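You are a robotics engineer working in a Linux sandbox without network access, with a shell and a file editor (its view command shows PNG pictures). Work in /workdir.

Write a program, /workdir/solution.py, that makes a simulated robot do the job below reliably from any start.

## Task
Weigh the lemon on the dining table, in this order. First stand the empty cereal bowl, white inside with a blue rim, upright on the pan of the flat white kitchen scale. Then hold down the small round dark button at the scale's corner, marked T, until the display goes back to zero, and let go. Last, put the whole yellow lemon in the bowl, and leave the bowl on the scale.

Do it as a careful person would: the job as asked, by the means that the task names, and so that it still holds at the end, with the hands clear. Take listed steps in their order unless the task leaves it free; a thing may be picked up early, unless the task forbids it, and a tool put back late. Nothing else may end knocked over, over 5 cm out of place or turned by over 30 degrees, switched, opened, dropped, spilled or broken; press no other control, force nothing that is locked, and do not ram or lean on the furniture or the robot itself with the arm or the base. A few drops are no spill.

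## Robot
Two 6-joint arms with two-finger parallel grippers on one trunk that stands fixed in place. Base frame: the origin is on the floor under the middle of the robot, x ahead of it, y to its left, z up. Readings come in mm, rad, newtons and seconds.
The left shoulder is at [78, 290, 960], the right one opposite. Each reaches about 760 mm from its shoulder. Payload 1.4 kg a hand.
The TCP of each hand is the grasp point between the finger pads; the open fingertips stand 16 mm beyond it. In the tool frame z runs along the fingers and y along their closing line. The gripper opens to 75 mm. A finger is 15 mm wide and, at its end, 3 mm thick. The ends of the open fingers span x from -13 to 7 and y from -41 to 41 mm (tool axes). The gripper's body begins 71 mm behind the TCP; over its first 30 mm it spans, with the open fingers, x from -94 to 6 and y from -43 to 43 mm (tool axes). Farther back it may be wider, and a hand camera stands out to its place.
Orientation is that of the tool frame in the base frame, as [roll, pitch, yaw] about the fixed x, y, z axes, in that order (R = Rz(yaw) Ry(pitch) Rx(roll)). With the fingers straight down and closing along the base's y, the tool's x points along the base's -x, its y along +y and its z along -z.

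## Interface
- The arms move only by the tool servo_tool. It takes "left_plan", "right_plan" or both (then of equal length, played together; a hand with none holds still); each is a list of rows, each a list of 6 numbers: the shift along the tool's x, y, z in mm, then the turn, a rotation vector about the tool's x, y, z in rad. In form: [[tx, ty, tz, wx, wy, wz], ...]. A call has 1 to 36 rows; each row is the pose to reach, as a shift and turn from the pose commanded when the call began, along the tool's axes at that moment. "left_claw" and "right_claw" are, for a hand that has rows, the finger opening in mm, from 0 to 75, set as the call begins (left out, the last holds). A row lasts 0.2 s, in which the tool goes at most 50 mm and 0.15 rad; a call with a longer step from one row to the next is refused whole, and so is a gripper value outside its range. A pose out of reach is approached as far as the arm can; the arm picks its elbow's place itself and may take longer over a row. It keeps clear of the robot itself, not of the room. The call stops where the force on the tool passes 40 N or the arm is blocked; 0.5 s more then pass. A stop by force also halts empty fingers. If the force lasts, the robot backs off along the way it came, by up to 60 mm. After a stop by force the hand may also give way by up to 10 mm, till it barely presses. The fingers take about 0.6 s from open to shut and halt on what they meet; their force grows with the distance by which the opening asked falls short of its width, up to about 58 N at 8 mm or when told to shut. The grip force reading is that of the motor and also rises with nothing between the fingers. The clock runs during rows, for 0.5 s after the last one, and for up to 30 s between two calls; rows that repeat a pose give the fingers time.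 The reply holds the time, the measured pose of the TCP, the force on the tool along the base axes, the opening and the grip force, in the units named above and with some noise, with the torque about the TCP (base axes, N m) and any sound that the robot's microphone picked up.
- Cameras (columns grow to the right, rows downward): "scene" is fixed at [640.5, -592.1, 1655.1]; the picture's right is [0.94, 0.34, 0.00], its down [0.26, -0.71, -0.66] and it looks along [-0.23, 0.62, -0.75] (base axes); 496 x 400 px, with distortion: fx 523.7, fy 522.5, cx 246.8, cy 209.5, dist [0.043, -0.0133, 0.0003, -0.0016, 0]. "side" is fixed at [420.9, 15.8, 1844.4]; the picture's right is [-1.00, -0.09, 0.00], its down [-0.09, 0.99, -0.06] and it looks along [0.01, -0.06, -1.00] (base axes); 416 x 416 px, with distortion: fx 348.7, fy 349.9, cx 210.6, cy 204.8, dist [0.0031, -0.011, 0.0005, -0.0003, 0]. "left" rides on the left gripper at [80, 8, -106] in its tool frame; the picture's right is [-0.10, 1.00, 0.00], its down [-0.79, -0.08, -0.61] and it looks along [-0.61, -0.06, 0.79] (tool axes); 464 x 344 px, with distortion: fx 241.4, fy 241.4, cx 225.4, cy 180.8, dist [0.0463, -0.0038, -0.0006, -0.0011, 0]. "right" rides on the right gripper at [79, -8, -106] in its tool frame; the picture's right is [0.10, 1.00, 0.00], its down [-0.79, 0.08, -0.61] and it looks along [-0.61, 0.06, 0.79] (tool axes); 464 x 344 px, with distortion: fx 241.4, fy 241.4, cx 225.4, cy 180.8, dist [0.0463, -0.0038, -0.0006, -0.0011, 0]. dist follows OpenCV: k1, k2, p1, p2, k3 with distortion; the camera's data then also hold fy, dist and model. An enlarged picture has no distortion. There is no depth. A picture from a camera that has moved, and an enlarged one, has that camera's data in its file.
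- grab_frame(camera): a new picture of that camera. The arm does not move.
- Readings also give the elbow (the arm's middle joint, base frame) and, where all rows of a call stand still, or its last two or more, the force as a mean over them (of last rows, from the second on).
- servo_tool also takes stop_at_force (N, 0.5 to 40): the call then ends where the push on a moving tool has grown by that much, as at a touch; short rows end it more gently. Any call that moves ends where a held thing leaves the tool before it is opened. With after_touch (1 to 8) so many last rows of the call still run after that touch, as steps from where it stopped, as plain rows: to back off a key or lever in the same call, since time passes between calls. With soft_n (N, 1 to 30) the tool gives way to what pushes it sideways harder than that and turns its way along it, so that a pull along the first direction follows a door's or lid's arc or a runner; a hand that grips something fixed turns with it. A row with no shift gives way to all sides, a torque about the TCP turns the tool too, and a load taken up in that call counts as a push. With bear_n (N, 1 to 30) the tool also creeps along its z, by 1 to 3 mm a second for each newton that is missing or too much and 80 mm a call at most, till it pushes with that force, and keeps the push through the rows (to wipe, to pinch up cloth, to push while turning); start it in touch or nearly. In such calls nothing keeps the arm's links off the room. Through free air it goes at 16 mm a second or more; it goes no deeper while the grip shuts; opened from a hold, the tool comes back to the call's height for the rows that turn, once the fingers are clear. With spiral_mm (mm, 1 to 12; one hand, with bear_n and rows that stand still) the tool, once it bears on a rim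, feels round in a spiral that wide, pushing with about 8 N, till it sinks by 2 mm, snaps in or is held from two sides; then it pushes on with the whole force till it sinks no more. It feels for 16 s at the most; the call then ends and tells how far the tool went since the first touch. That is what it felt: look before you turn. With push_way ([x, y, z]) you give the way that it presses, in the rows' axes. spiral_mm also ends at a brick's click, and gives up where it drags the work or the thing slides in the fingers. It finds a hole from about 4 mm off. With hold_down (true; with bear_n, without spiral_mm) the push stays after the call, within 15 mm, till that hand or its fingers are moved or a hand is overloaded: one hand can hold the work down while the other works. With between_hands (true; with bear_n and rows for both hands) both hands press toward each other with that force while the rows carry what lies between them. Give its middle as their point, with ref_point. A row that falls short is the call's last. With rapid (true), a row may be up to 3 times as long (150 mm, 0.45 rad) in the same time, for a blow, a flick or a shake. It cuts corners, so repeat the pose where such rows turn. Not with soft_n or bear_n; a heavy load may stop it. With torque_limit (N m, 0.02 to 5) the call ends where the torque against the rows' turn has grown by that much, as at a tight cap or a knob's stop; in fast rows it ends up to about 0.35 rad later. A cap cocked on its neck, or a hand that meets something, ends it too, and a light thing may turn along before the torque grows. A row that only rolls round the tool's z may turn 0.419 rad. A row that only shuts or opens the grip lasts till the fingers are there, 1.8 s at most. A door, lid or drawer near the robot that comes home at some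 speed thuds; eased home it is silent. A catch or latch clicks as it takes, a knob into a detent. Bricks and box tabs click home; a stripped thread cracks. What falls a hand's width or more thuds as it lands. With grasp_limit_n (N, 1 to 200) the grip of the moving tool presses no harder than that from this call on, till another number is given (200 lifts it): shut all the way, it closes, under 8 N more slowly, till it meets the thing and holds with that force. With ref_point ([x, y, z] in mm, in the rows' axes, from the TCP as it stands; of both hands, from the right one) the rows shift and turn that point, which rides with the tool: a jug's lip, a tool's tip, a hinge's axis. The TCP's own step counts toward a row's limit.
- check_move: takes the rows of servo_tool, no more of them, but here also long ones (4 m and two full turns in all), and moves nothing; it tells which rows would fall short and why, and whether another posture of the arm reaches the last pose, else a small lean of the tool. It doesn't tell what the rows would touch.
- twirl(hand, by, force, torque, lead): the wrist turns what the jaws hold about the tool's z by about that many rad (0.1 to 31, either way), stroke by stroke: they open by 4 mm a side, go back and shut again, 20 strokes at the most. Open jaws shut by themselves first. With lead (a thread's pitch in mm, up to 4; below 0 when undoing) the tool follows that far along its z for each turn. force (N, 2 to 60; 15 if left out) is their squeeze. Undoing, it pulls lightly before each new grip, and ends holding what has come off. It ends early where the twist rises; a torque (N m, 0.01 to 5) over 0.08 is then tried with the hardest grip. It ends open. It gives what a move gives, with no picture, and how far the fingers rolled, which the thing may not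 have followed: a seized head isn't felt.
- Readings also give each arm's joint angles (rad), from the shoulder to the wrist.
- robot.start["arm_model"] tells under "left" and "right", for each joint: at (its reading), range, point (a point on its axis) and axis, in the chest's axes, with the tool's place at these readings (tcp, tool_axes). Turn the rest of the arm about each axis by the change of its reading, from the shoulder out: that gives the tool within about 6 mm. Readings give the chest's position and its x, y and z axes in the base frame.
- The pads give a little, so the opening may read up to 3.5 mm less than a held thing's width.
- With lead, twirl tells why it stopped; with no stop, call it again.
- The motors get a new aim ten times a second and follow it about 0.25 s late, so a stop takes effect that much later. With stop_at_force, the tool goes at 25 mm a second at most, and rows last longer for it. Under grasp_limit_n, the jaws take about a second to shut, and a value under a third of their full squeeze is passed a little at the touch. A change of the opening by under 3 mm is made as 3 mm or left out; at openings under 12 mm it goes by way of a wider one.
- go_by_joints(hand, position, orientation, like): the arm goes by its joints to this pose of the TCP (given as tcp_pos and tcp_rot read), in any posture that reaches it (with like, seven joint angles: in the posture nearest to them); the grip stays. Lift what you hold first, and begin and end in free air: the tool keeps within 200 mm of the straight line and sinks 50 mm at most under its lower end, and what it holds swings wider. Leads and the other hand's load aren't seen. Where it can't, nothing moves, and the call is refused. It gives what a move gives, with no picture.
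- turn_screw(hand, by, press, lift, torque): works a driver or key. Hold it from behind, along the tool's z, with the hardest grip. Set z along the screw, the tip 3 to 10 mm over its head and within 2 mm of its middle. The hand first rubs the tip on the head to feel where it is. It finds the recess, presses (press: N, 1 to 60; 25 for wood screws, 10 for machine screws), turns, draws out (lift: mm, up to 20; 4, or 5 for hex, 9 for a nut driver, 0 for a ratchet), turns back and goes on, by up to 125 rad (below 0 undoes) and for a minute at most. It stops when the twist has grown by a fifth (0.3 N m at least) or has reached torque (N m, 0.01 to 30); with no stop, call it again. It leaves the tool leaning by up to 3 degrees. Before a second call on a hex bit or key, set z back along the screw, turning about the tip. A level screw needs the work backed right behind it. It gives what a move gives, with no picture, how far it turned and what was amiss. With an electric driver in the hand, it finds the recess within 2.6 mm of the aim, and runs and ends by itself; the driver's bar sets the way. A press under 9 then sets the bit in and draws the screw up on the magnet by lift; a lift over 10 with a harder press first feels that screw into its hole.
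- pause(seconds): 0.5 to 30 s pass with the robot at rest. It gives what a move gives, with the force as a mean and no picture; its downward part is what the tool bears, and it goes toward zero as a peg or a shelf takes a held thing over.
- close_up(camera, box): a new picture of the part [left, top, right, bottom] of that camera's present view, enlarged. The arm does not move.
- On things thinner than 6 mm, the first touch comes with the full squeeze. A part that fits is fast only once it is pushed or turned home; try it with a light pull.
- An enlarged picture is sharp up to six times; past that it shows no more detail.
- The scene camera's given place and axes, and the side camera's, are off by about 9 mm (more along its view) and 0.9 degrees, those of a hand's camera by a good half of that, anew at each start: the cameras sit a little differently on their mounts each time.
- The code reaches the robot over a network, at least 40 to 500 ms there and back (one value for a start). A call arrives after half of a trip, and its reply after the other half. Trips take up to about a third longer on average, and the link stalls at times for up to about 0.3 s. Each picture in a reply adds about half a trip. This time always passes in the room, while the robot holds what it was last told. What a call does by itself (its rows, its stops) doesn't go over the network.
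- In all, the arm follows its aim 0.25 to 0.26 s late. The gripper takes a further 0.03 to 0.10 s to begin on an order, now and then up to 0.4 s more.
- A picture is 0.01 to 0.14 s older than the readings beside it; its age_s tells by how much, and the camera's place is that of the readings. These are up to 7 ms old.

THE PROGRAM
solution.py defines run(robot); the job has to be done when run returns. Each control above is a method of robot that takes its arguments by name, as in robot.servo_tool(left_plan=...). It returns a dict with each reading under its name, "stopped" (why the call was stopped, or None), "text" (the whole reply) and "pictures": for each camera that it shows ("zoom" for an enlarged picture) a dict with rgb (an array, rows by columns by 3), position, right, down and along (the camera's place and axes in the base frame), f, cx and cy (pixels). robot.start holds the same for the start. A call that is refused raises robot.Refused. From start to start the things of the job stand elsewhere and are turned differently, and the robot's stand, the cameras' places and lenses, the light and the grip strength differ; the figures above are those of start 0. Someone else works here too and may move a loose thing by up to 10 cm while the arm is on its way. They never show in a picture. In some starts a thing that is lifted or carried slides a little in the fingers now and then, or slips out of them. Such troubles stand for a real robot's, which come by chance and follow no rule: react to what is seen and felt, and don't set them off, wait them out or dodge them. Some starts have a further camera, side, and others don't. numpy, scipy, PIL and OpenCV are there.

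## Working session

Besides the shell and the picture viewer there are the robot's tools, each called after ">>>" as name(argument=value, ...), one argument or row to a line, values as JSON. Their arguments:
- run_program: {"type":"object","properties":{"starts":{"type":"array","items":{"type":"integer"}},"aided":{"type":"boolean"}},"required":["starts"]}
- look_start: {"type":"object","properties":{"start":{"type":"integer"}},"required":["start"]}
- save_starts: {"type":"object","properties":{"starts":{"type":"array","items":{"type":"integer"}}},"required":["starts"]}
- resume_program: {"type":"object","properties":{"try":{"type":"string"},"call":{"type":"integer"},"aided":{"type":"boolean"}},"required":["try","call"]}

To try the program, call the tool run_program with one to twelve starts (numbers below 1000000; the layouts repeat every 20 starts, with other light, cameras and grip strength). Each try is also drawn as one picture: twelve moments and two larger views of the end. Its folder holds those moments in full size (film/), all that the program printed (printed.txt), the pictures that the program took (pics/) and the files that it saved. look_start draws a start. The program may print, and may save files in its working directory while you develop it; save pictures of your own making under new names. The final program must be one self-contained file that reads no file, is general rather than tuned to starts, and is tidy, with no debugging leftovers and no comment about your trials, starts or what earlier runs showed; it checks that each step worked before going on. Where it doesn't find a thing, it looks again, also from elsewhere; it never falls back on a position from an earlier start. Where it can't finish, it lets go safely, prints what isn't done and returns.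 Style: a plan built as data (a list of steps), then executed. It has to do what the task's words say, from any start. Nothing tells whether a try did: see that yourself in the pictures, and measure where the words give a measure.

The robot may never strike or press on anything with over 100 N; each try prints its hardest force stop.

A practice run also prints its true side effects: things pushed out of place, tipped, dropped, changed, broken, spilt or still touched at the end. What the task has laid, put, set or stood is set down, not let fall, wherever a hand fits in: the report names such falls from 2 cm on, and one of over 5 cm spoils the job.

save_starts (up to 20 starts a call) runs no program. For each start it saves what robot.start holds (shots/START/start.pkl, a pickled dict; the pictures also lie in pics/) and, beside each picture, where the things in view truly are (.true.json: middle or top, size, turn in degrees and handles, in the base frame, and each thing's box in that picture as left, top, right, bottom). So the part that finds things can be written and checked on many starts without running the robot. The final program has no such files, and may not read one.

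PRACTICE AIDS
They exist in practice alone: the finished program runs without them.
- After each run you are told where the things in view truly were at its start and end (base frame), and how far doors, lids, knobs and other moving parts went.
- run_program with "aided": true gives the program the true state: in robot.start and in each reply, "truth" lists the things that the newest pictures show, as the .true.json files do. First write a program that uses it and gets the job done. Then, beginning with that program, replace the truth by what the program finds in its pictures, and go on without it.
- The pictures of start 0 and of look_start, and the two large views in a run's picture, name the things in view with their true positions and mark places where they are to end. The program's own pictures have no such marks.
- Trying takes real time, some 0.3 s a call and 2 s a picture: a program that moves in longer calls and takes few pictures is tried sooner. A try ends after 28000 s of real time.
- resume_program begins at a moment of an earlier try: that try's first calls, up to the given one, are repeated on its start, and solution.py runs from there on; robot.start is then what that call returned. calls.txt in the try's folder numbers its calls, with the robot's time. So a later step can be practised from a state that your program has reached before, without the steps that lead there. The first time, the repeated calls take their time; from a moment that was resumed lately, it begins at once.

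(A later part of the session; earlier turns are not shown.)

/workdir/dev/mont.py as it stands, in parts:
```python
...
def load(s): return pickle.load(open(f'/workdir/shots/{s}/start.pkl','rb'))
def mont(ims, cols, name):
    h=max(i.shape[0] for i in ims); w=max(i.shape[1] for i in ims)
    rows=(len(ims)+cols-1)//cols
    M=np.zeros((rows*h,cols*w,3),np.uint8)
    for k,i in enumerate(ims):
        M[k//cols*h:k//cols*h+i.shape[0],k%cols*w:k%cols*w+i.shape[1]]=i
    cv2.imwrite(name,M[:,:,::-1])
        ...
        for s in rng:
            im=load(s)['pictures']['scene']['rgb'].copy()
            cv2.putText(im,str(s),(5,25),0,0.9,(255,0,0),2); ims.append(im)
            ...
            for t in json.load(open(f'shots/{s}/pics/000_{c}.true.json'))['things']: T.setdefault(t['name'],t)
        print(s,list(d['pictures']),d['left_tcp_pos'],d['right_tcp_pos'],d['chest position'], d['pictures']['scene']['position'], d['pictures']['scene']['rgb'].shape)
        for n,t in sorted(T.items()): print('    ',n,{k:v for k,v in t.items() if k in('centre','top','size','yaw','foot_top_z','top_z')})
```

View /workdir/dev/scene0.png

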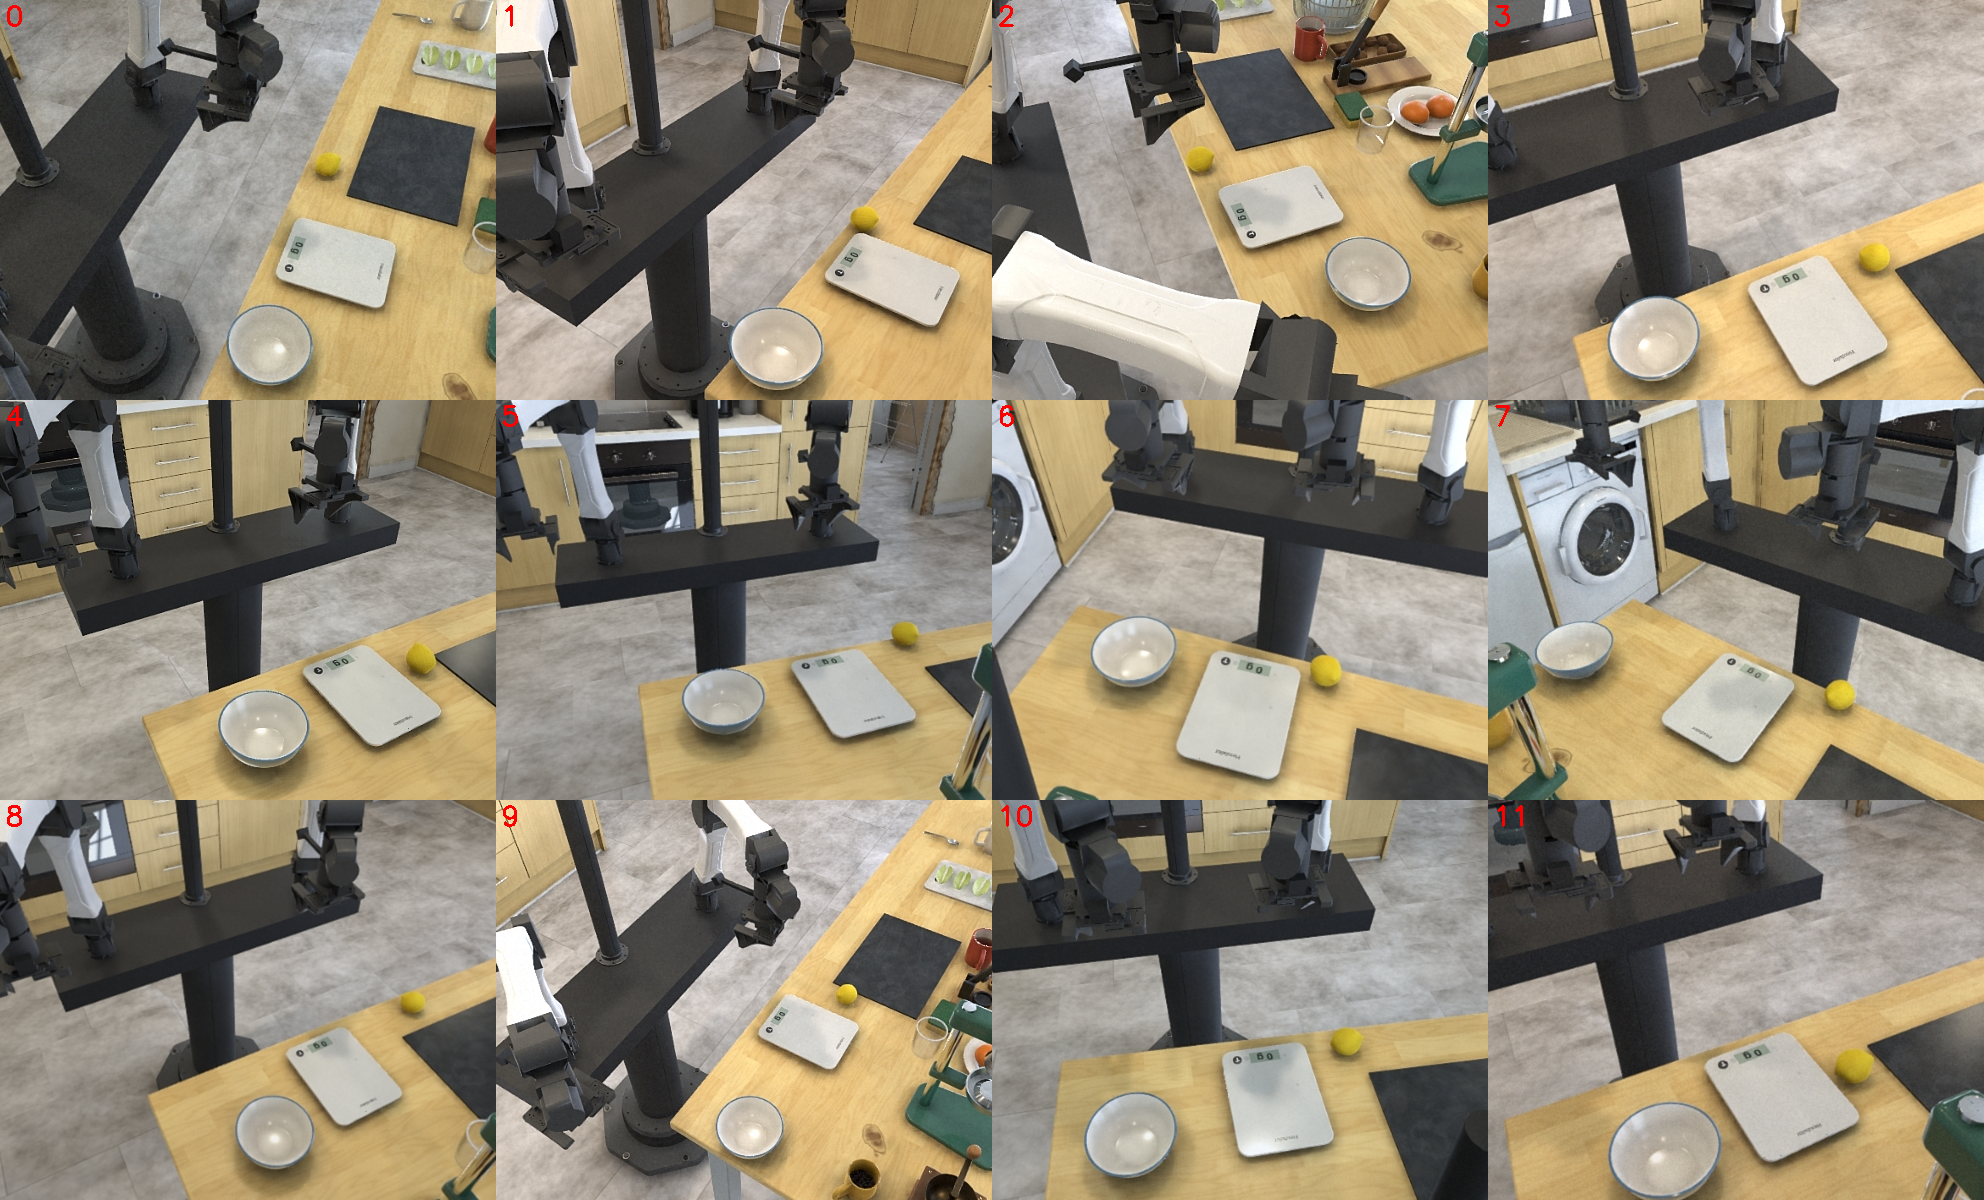

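View /workdir/dev/scene1.png

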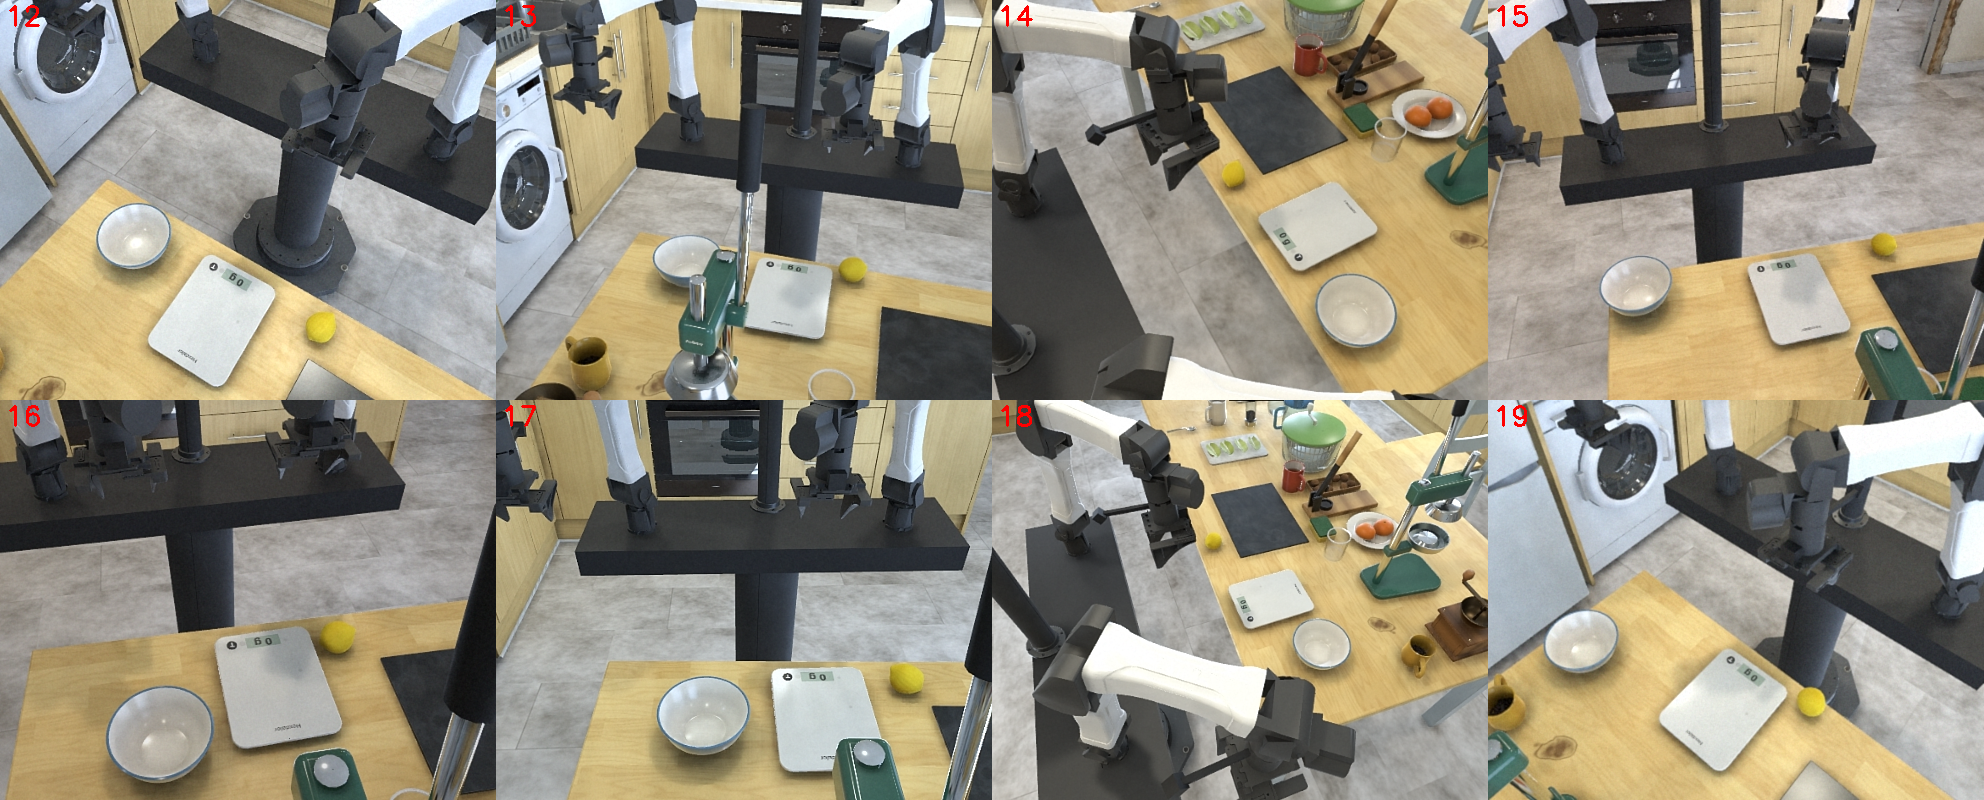

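```bash
cd /workdir; cat > dev/m2.py <<'E'
import sys; sys.path.insert(0,'dev')
from mont import *
for cam in ['side','left','right']:
    ims=[]
    for s in range(20):
        im=load(s)['pictures'][cam]['rgb'].copy()
        cv2.putText(im,str(s),(5,25),0,0.9,(255,0,0),2); ims.append(im)
    mont(ims,5,f'dev/{cam}.png')
for s in range(20):
    p=load(s)['pictures']
    for c in ['scene','side','left','right']:
        q=p[c]; print(s,c,q['position'],q['along'],q['f'],q['cx'],q['cy'],q.get('dist'),q['rgb'].shape,q.get('model'))
E
python3 dev/m2.py
```

```text
0 scene [ 640.5 -592.1 1655.1] [-0.2255  0.6201 -0.7514] 523.7 246.8 209.5 [ 0.043  -0.0133  0.0003 -0.0016  0.    ] (400, 496, 3) radial
0 side [ 420.9   15.8 1844.4] [ 0.0053 -0.0576 -0.9983] 348.7 210.6 204.8 [ 0.0031 -0.011   0.0005 -0.0003  0.    ] (416, 416, 3) radial
0 left [ 219.9  155.  1108.4] [ 0.612  -0.0636 -0.7883] 241.4 225.4 180.8 [ 0.0463 -0.0038 -0.0006 -0.0011  0.    ] (344, 464, 3) radial
0 right [ 186.3 -468.1 1105.9] [ 0.6118  0.0505 -0.7894] 241.4 225.4 180.8 [ 0.0463 -0.0038 -0.0006 -0.0011  0.    ] (344, 464, 3) radial
1 scene [ 705.2 -759.  1488.8] [-0.4299  0.6616 -0.6144] 524.9 246.8 209.5 [ 0.043  -0.0133  0.0003 -0.0016  0.    ] (400, 496, 3) radial
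1 side [ 366.3 -278.1 1794.9] [ 0.014   0.223  -0.9747] 502.2 210.6 204.8 [ 0.0031 -0.011   0.0005 -0.0003  0.    ] (416, 416, 3) radial
1 left [ 186.5   73.4 1107.9] [ 0.6146 -0.063  -0.7863] 241.4 225.4 180.8 [ 0.0463 -0.0038 -0.0006 -0.0011  0.    ] (344, 464, 3) radial
1 right [ 146.1 -502.5 1129.6] [ 0.6142  0.0412 -0.7881] 241.4 225.4 180.8 [ 0.0463 -0.0038 -0.0006 -0.0011  0.    ] (344, 464, 3) radial
2 scene [ 194.2 -606.8 1621.9] [ 0.2375  0.6138 -0.7529] 553.7 246.8 209.5 [ 0.043  -0.0133  0.0003 -0.0016  0.    ] (400, 496, 3) radial
2 side [ 825.7 -405.9 2080. ] [-0.2907  0.3109 -0.9049] 561.4 210.6 204.8 [ 0.0031 -0.011   0.0005 -0.0003  0.    ] (416, 416, 3) radial
2 left [ 228.6  134.5 1108.9] [ 0.6078 -0.0694 -0.791 ] 241.4 225.4 180.8 [ 0.0463 -0.0038 -0.0006 -0.0011  0.    ] (344, 464, 3) radial
2 right [ 180.9 -473.9 1105.8] [ 0.6097  0.0425 -0.7915] 241.4 225.4 180.8 [ 0.0463 -0.0038 -0.0006 -0.0011  0.    ] (344, 464, 3) radial
3 scene [ 997.7 -246.1 1627.1] [-0.5839  0.2948 -0.7564] 553.7 246.8 209.5 [ 0.043  -0.0133  0.0003 -0.0016  0.    ] (400, 496, 3) radial
3 side [ 170.4  -20.8 1769.7] [ 0.2986 -0.076  -0.9513] 331.0 210.6 204.8 [ 0.0031 -0.011   0.0005 -0.0003  0.    ] (416, 416, 3) radial
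3 left [ 175.6  103.3 1107.6] [ 0.6155 -0.061  -0.7857] 241.4 225.4 180.8 [ 0.0463 -0.0038 -0.0006 -0.0011  0.    ] (344, 464, 3) radial
3 right [ 187.4 -461.6 1105.9] [ 0.6081  0.047  -0.7925] 241.4 225.4 180.8 [ 0.0463 -0.0038 -0.0006 -0.0011  0.    ] (344, 464, 3) radial
4 scene [1010.1 -511.  1420.3] [-0.7122  0.3926 -0.5819] 474.6 246.8 209.5 [ 0.043  -0.0133  0.0003 -0.0016  0.    ] (400, 496, 3) radial
4 side [ 557.5 -209.6 1770.9] [-0.1705  0.2164 -0.9613] 522.4 210.6 204.8 [ 0.0031 -0.011   0.0005 -0.0003  0.    ] (416, 416, 3) radial
4 left [ 182.5   79.2 1108.8] [ 0.603  -0.0639 -0.7952] 241.4 225.4 180.8 [ 0.0463 -0.0038 -0.0006 -0.0011  0.    ] (344, 464, 3) radial
4 right [ 160.9 -492.9 1106. ] [ 0.6118  0.0537 -0.7892] 241.4 225.4 180.8 [ 0.0463 -0.0038 -0.0006 -0.0011  0.    ] (344, 464, 3) radial
5 scene [1189.7 -292.  1388.9] [-0.8131  0.2443 -0.5283] 456.0 246.8 209.5 [ 0.043  -0.0133  0.0003 -0.0016  0.    ] (400, 496, 3) radial
5 side [ 444.9   12.8 1828.8] [-0.0356 -0.0502 -0.9981] 339.6 210.6 204.8 [ 0.0031 -0.011   0.0005 -0.0003  0.    ] (416, 416, 3) radial
5 left [ 223.5  150.2 1108.2] [ 0.6149 -0.057  -0.7866] 241.4 225.4 180.8 [ 0.0463 -0.0038 -0.0006 -0.0011  0.    ] (344, 464, 3) radial
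5 right [ 195.8 -457.2 1106.8] [ 0.607   0.0512 -0.7931] 241.4 225.4 180.8 [ 0.0463 -0.0038 -0.0006 -0.0011  0.    ] (344, 464, 3) radial
6 scene [1019.3  115.5 1467.5] [-0.6775 -0.1788 -0.7134] 467.5 246.8 209.5 [ 0.043  -0.0133  0.0003 -0.0016  0.    ] (400, 496, 3) radial
6 side [ 358.5  377.1 1984. ] [ 0.104  -0.3789 -0.9196] 561.4 210.6 204.8 [ 0.0031 -0.011   0.0005 -0.0003  0.    ] (416, 416, 3) radial
6 left [ 184.9   81.1 1107.7] [ 0.6171 -0.0662 -0.784 ] 241.4 225.4 180.8 [ 0.0463 -0.0038 -0.0006 -0.0011  0.    ] (344, 464, 3) radial
6 right [ 249.2 -226.1 1107.8] [ 0.6107  0.065  -0.7892] 241.4 225.4 180.8 [ 0.0463 -0.0038 -0.0006 -0.0011  0.    ] (344, 464, 3) radial
7 scene [ 979.5  341.5 1438.4] [-0.6537 -0.4364 -0.6182] 468.8 246.8 209.5 [ 0.043  -0.0133  0.0003 -0.0016  0.    ] (400, 496, 3) radial
7 side [ 563.4 -387.1 1795.9] [-0.1753  0.3456 -0.9219] 419.7 210.6 204.8 [ 0.0031 -0.011   0.0005 -0.0003  0.    ] (416, 416, 3) radial
7 left [ 180.5   92.9 1132.6] [ 0.615  -0.0591 -0.7863] 241.4 225.4 180.8 [ 0.0463 -0.0038 -0.0006 -0.0011  0.    ] (344, 464, 3) radial
7 right [ 148.6 -503.3 1106.9] [ 0.6076  0.051  -0.7926] 241.4 225.4 180.8 [ 0.0463 -0.0038 -0.0006 -0.0011  0.    ] (344, 464, 3) radial
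8 scene [1034.6 -418.8 1619.8] [-0.6141  0.3231 -0.7201] 464.8 246.8 209.5 [ 0.043  -0.0133  0.0003 -0.0016  0.    ] (400, 496, 3) radial
8 side [ 143.9  -13.5 2171.3] [ 0.2631 -0.0468 -0.9636] 466.6 210.6 204.8 [ 0.0031 -0.011   0.0005 -0.0003  0.    ] (416, 416, 3) radial
8 left [ 221.2  153.3 1107.9] [ 0.6169 -0.0664 -0.7842] 241.4 225.4 180.8 [ 0.0463 -0.0038 -0.0006 -0.0011  0.    ] (344, 464, 3) radial
8 right [ 186.  -463.1 1106.2] [ 0.6087  0.0491 -0.7918] 241.4 225.4 180.8 [ 0.0463 -0.0038 -0.0006 -0.0011  0.    ] (344, 464, 3) radial
9 scene [ 839.1 -728.6 1903.1] [-0.331   0.5387 -0.7748] 553.7 246.8 209.5 [ 0.043  -0.0133  0.0003 -0.0016  0.    ] (400, 496, 3) radial
9 side [ 637.5   74.8 2150.6] [-0.2024 -0.0878 -0.9754] 561.4 210.6 204.8 [ 0.0031 -0.011   0.0005 -0.0003  0.    ] (416, 416, 3) radial
9 left [ 229.   132.2 1108.1] [ 0.6149 -0.0638 -0.786 ] 241.4 225.4 180.8 [ 0.0463 -0.0038 -0.0006 -0.0011  0.    ] (344, 464, 3) radial
9 right [ 180.9 -472.9 1105.6] [ 0.6088  0.0495 -0.7918] 241.4 225.4 180.8 [ 0.0463 -0.0038 -0.0006 -0.0011  0.    ] (344, 464, 3) radial
10 scene [ 970.7  -40.2 1534.5] [-0.6313  0.1154 -0.7669] 471.1 246.8 209.5 [ 0.043  -0.0133  0.0003 -0.0016  0.    ] (400, 496, 3) radial
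10 side [ 420.4  295.1 1695.1] [-0.0261 -0.3071 -0.9513] 467.1 210.6 204.8 [ 0.0031 -0.011   0.0005 -0.0003  0.    ] (416, 416, 3) radial
10 left [ 210.   175.6 1107.9] [ 0.608  -0.0659 -0.7911] 241.4 225.4 180.8 [ 0.0463 -0.0038 -0.0006 -0.0011  0.    ] (344, 464, 3) radial
10 right [ 223.6 -146.7 1108. ] [ 0.6067  0.0691 -0.7919] 241.4 225.4 180.8 [ 0.0463 -0.0038 -0.0006 -0.0011  0.    ] (344, 464, 3) radial
11 scene [1056.7 -244.3 1403.6] [-0.6786  0.3344 -0.654 ] 521.5 246.8 209.5 [ 0.043  -0.0133  0.0003 -0.0016  0.    ] (400, 496, 3) radial
11 side [ 502.9 -276.4 1657.9] [-0.0308  0.3562 -0.9339] 480.3 210.6 204.8 [ 0.0031 -0.011   0.0005 -0.0003  0.    ] (416, 416, 3) radial
11 left [ 176.6  106.  1107.3] [ 0.6135 -0.0603 -0.7874] 241.4 225.4 180.8 [ 0.0463 -0.0038 -0.0006 -0.0011  0.    ] (344, 464, 3) radial
11 right [ 217.5 -160.9 1107.8] [ 0.6108  0.0692 -0.7887] 241.4 225.4 180.8 [ 0.0463 -0.0038 -0.0006 -0.0011  0.    ] (344, 464, 3) radial
12 scene [ 840.   281.  1643.3] [-0.4661 -0.2715 -0.8421] 464.5 246.8 209.5 [ 0.043  -0.0133  0.0003 -0.0016  0.    ] (400, 496, 3) radial
12 side [ 554.7 -408.6 1757.7] [-0.124   0.4451 -0.8868] 530.5 210.6 204.8 [ 0.0031 -0.011   0.0005 -0.0003  0.    ] (416, 416, 3) radial
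12 left [ 223.6  147.1 1109.5] [ 0.6074 -0.0543 -0.7925] 241.4 225.4 180.8 [ 0.0463 -0.0038 -0.0006 -0.0011  0.    ] (344, 464, 3) radial
12 right [ 180.8 -468.2 1106.5] [ 0.6097  0.0485 -0.7911] 241.4 225.4 180.8 [ 0.0463 -0.0038 -0.0006 -0.0011  0.    ] (344, 464, 3) radial
13 scene [1400.4  143.3 1559.2] [-0.8063 -0.182  -0.5629] 553.7 246.8 209.5 [ 0.043  -0.0133  0.0003 -0.0016  0.    ] (400, 496, 3) radial
13 side [ 491.6   -3.  1788.5] [-0.1817 -0.0394 -0.9826] 336.9 210.6 204.8 [ 0.0031 -0.011   0.0005 -0.0003  0.    ] (416, 416, 3) radial
13 left [ 226.6  142.2 1108.8] [ 0.6109 -0.0723 -0.7884] 241.4 225.4 180.8 [ 0.0463 -0.0038 -0.0006 -0.0011  0.    ] (344, 464, 3) radial
13 right [ 179.6 -476.3 1105.1] [ 0.6121  0.0461 -0.7895] 241.4 225.4 180.8 [ 0.0463 -0.0038 -0.0006 -0.0011  0.    ] (344, 464, 3) radial
14 scene [ 137.5 -482.1 1663.3] [ 0.3068  0.5257 -0.7935] 507.5 246.8 209.5 [ 0.043  -0.0133  0.0003 -0.0016  0.    ] (400, 496, 3) radial
14 side [ 409.4 -170.9 2168.5] [ 0.0316  0.1384 -0.9899] 561.4 210.6 204.8 [ 0.0031 -0.011   0.0005 -0.0003  0.    ] (416, 416, 3) radial
14 left [ 229.9  132.2 1109. ] [ 0.604  -0.0667 -0.7942] 241.4 225.4 180.8 [ 0.0463 -0.0038 -0.0006 -0.0011  0.    ] (344, 464, 3) radial
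14 right [ 170.2 -485.8 1106.7] [ 0.614   0.0536 -0.7875] 241.4 225.4 180.8 [ 0.0463 -0.0038 -0.0006 -0.0011  0.    ] (344, 464, 3) radial
15 scene [1098.5 -222.5 1528.7] [-0.7405  0.1705 -0.65  ] 436.1 246.8 209.5 [ 0.043  -0.0133  0.0003 -0.0016  0.    ] (400, 496, 3) radial
15 side [ 114.8   86.  2153.6] [ 0.2426 -0.1281 -0.9616] 464.2 210.6 204.8 [ 0.0031 -0.011   0.0005 -0.0003  0.    ] (416, 416, 3) radial
15 left [ 224.4  145.2 1108.9] [ 0.6106 -0.0703 -0.7887] 241.4 225.4 180.8 [ 0.0463 -0.0038 -0.0006 -0.0011  0.    ] (344, 464, 3) radial
15 right [ 173.3 -482.4 1106.3] [ 0.6107  0.0464 -0.7904] 241.4 225.4 180.8 [ 0.0463 -0.0038 -0.0006 -0.0011  0.    ] (344, 464, 3) radial
16 scene [1030.5  -88.7 1438.4] [-0.6953  0.1339 -0.7061] 506.3 246.8 209.5 [ 0.043  -0.0133  0.0003 -0.0016  0.    ] (400, 496, 3) radial
16 side [ 372.4  120.  1692.8] [ 0.0937 -0.2287 -0.969 ] 528.7 210.6 204.8 [ 0.0031 -0.011   0.0005 -0.0003  0.    ] (416, 416, 3) radial
16 left [ 214.5  167.7 1107.6] [ 0.6123 -0.057  -0.7886] 241.4 225.4 180.8 [ 0.0463 -0.0038 -0.0006 -0.0011  0.    ] (344, 464, 3) radial
16 right [ 225.1 -142.8 1108.4] [ 0.6072  0.0667 -0.7918] 241.4 225.4 180.8 [ 0.0463 -0.0038 -0.0006 -0.0011  0.    ] (344, 464, 3) radial
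17 scene [1123.8 -100.6 1445.2] [-0.7764  0.0159 -0.6301] 507.3 246.8 209.5 [ 0.043  -0.0133  0.0003 -0.0016  0.    ] (400, 496, 3) radial
17 side [ 616.2   10.  1767.9] [-0.2836 -0.0475 -0.9578] 346.4 210.6 204.8 [ 0.0031 -0.011   0.0005 -0.0003  0.    ] (416, 416, 3) radial
17 left [ 180.7   89.1 1107.9] [ 0.6118 -0.0601 -0.7888] 241.4 225.4 180.8 [ 0.0463 -0.0038 -0.0006 -0.0011  0.    ] (344, 464, 3) radial
17 right [ 182.7 -472.8 1109.8] [ 0.606   0.0485 -0.794 ] 241.4 225.4 180.8 [ 0.0463 -0.0038 -0.0006 -0.0011  0.    ] (344, 464, 3) radial
18 scene [ 211.8 -594.4 1617.8] [ 0.2052  0.5566 -0.8051] 368.2 246.8 209.5 [ 0.043  -0.0133  0.0003 -0.0016  0.    ] (400, 496, 3) radial
18 side [ 537.6   45.  1820.5] [-0.1561 -0.0807 -0.9844] 366.2 210.6 204.8 [ 0.0031 -0.011   0.0005 -0.0003  0.    ] (416, 416, 3) radial
18 left [ 181.1   81.4 1110.7] [ 0.6054 -0.0621 -0.7935] 241.4 225.4 180.8 [ 0.0463 -0.0038 -0.0006 -0.0011  0.    ] (344, 464, 3) radial
18 right [ 171.7 -481.1 1108.3] [ 0.6018  0.0533 -0.7969] 241.4 225.4 180.8 [ 0.0463 -0.0038 -0.0006 -0.0011  0.    ] (344, 464, 3) radial
19 scene [ 807.8  323.  1617.4] [-0.4621 -0.3729 -0.8046] 461.5 246.8 209.5 [ 0.043  -0.0133  0.0003 -0.0016  0.    ] (400, 496, 3) radial
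19 side [ 408.9 -440.9 1790.5] [-0.0036  0.4111 -0.9116] 481.2 210.6 204.8 [ 0.0031 -0.011   0.0005 -0.0003  0.    ] (416, 416, 3) radial
19 left [ 183.6   84.8 1107.6] [ 0.6191 -0.0638 -0.7827] 241.4 225.4 180.8 [ 0.0463 -0.0038 -0.0006 -0.0011  0.    ] (344, 464, 3) radial
19 right [ 167.4 -486.3 1107.5] [ 0.6162  0.0532 -0.7858] 241.4 225.4 180.8 [ 0.0463 -0.0038 -0.0006 -0.0011  0.    ] (344, 464, 3) radial
```

View /workdir/dev/side.png

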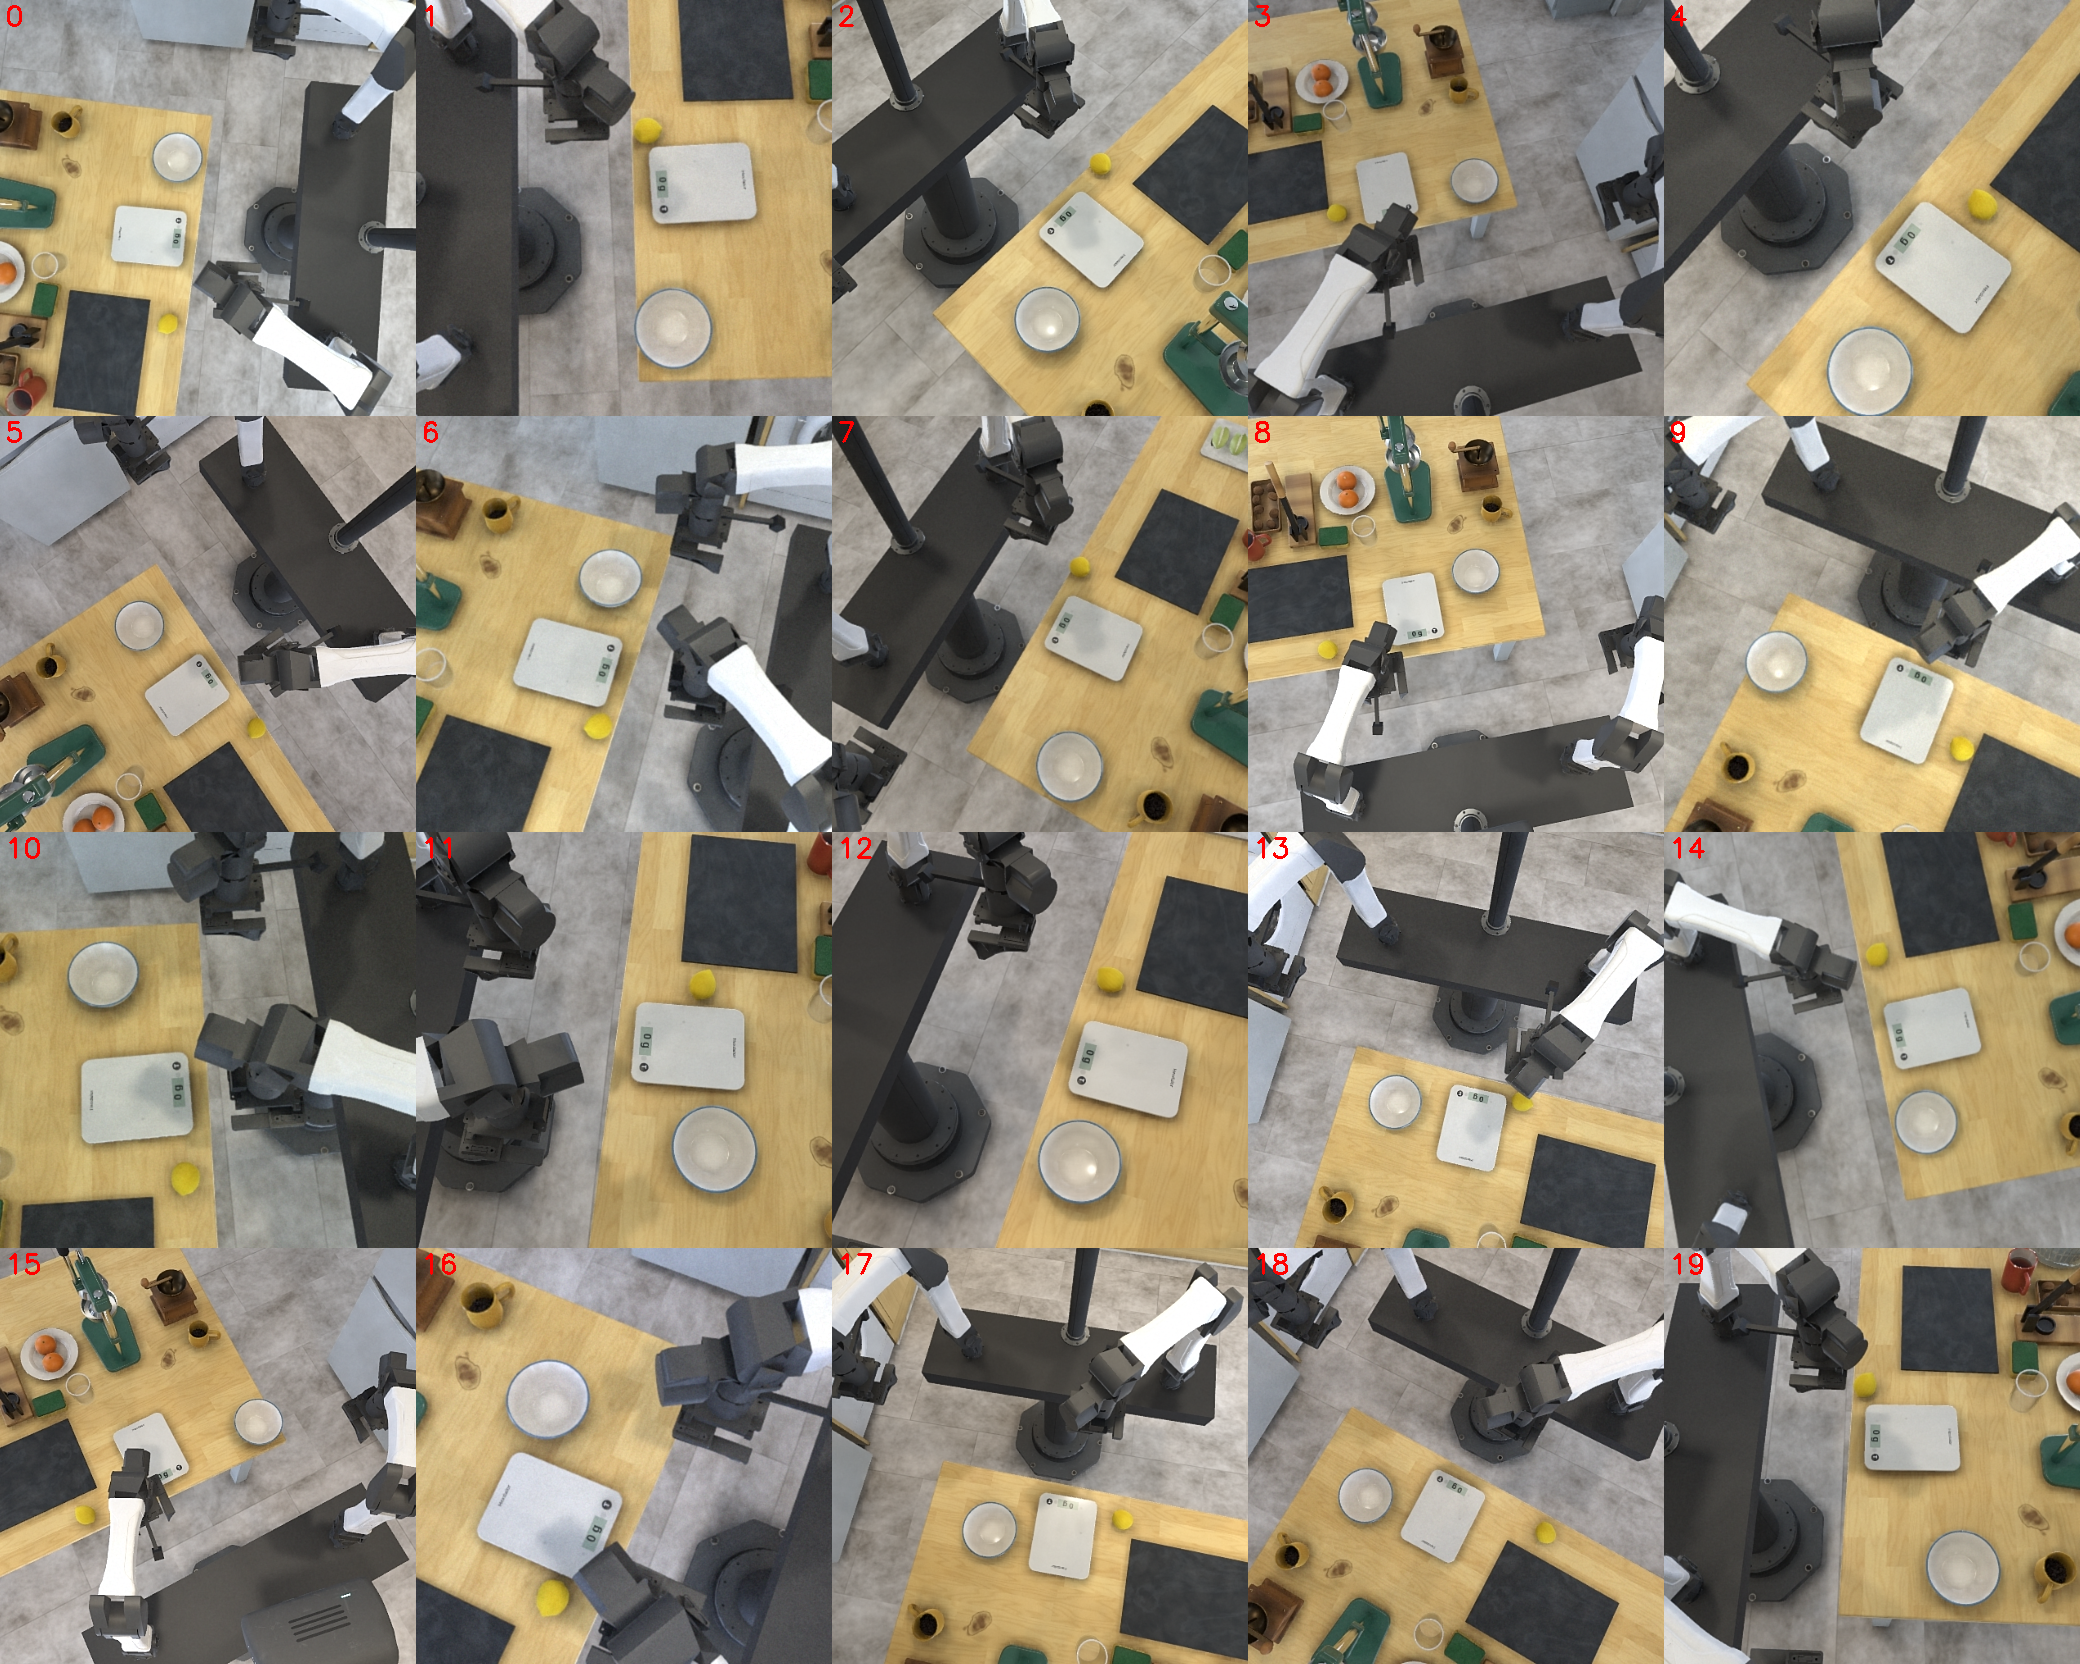

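View /workdir/dev/left.png

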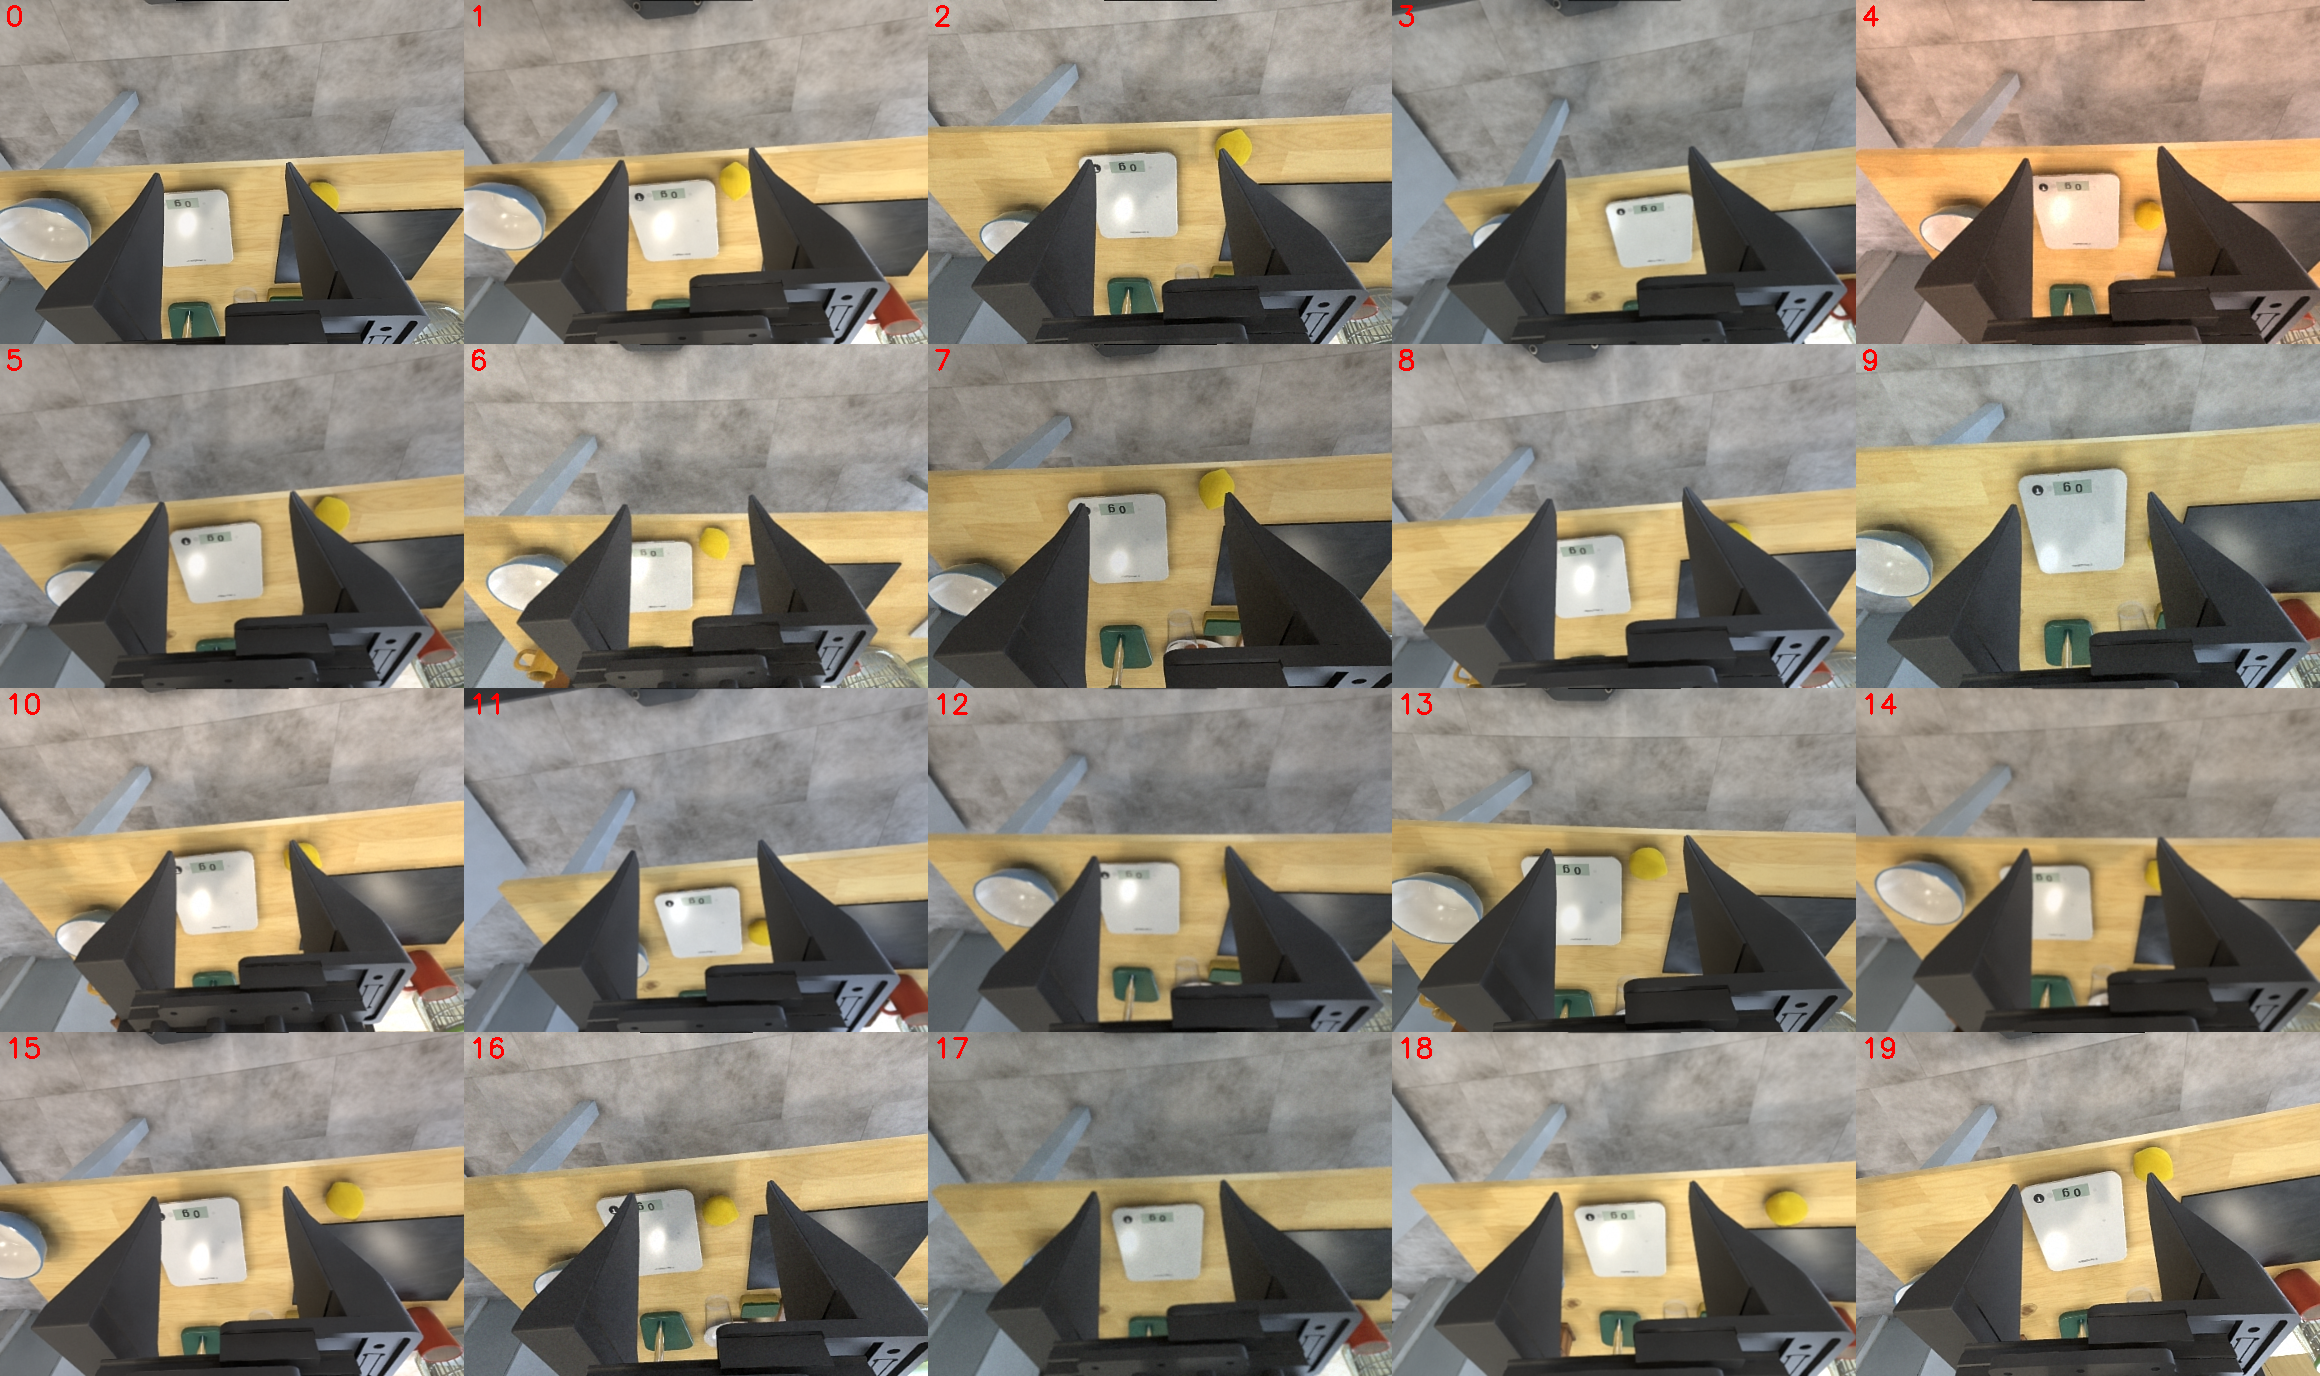

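```bash
cd /workdir; cat > dev/kin.py <<'E'
import numpy as np, pickle
from scipy.spatial.transform import Rotation as Rot
def rotv(v): return Rot.from_rotvec(v).as_matrix()
def logr(R): return Rot.from_matrix(R).as_rotvec()
def rpy(a): return Rot.from_euler('xyz',a).as_matrix()
J=[0,1,3,4,5,6]
class Kin:
    def __init__(s,start,side):
        m=start['arm_model'][side]
        C=np.array(start['chest axes']).T; c=np.array(start['chest position'])
        s.q0=np.array(m['at'])[J]; s.rng=np.array(m['range'])[J]
        s.pt=np.array(m['point'])[J]@C.T+c; s.ax=np.array(m['axis'])[J]@C.T
        s.ax/=np.linalg.norm(s.ax,axis=1)[:,None]
        s.p=C@np.array(m['tcp'])+c; s.R=Rot.from_matrix(C@np.array(m['tool_axes']).T).as_matrix()
    def fk(s,q):
        R=np.eye(3); t=np.zeros(3); A=[];P=[]
        for a,p,d in zip(s.ax,s.pt,q-s.q0):
            A.append(R@a); P.append(R@p+t)
            r=rotv(a*d); t=R@(p-r@p)+t; R=R@r
        return R@s.p+t,R@s.R,np.array(A),np.array(P)
    def ik(s,p,R,q=None):
        q=(s.q0 if q is None else q).copy()
        for i in range(60):
            pp,RR,A,P=s.fk(q)
            e=np.r_[p-pp,200*logr(R@RR.T)]
            if np.linalg.norm(e)<0.05: break
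            Jm=np.vstack([np.cross(A,pp-P).T,200*A.T])
            dq=np.linalg.solve(Jm.T@Jm+100*np.eye(6),Jm.T@e)
            q=np.clip(q+dq*min(1,0.4/np.abs(dq).max()),s.rng[:,0],s.rng[:,1])
        return q,np.linalg.norm(e)
def tool(az,tilt,roll=0):
    """fingers down, leaned forward by tilt toward azimuth az, rolled about own z"""
    R0=np.diag([-1.,1,-1])
    return rotv([0,0,az])@rotv([0,-tilt,0])@R0@rotv([0,0,roll])
if __name__=='__main__':
    d=pickle.load(open('/workdir/shots/0/start.pkl','rb'))
    for side in ['left','right']:
        k=Kin(d,side); print(k.fk(k.q0)[:2], rpy(d[side+'_tcp_rot']))
    k=Kin(d,'right')
    np.set_printoptions(precision=2,suppress=True)
    for z in (785,820,900):
      for roll in (0,90,-90):
        out=[]
        for tilt in (0,10,20,30,40,50):
            best=None;q=None
            for r in range(300,800,10):
                az=0.5
                q,e=k.ik(np.array([60+r*np.cos(az),-300+r*np.sin(az),z]),tool(az,np.radians(tilt),np.radians(roll)),q)
                if e<1 and q[2]<2.8: best=(r)
            out.append(best)
        print(z,roll,out)
    for r in (350,450,550,600,650):
        print(r,k.ik(np.array([60+r*np.cos(az),-300+r*np.sin(az),820]),tool(az,np.radians(30),np.radians(90))))
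E
python3 dev/kin.py
```

```text
(array([ 300.15848,  145.87996, 1003.     ]), array([[-0.99999351,  0.00145527,  0.00329708],
       [ 0.00144471,  0.99999383, -0.0032031 ],
       [-0.00330172, -0.00319831, -0.99998943]])) [[-0.99999073  0.00160701  0.00399424]
 [ 0.00159264  0.99999226 -0.00359901]
 [-0.00399999 -0.00359262 -0.99998555]]
(array([ 266.11524, -462.20652, 1000.6    ]), array([[-0.99998882,  0.00396011,  0.00258291],
       [ 0.00393958,  0.99996099, -0.00790539],
       [-0.00261411, -0.00789513, -0.99996542]])) [[-0.99998555  0.00362688  0.00396895]
 [ 0.00359262  0.99995651 -0.00860686]
 [-0.00399999 -0.00859248 -0.99995508]]
785 0 [480, 530, 570, 610, 650, 690]
785 90 [530, 570, 610, 650, 690, 710]
785 -90 [530, 570, 610, 650, 690, 710]
820 0 [480, 520, 560, 610, 650, 690]
820 90 [520, 560, 610, 650, 680, 710]
820 -90 [520, 560, 610, 650, 680, 710]
900 0 [450, 500, 540, 590, 630, 670]
900 90 [490, 540, 590, 630, 670, 710]
900 -90 [490, 540, 590, 630, 670, 710]
350 (array([ 0.34,  0.19,  2.48, -0.05,  1.49,  1.43]), np.float64(0.004851177583959301))
450 (array([0.38, 0.48, 2.04, 0.09, 1.51, 1.47]), np.float64(0.011695299633326552))
550 (array([0.41, 0.8 , 1.5 , 0.33, 1.52, 1.49]), np.float64(0.0440542571956604))
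600 (array([0.42, 0.99, 1.12, 0.5 , 1.53, 1.5 ]), np.float64(0.00570450427319934))
650 (array([0.42, 1.44, 0.24, 0.94, 1.53, 1.5 ]), np.float64(0.08893824282859451))
```

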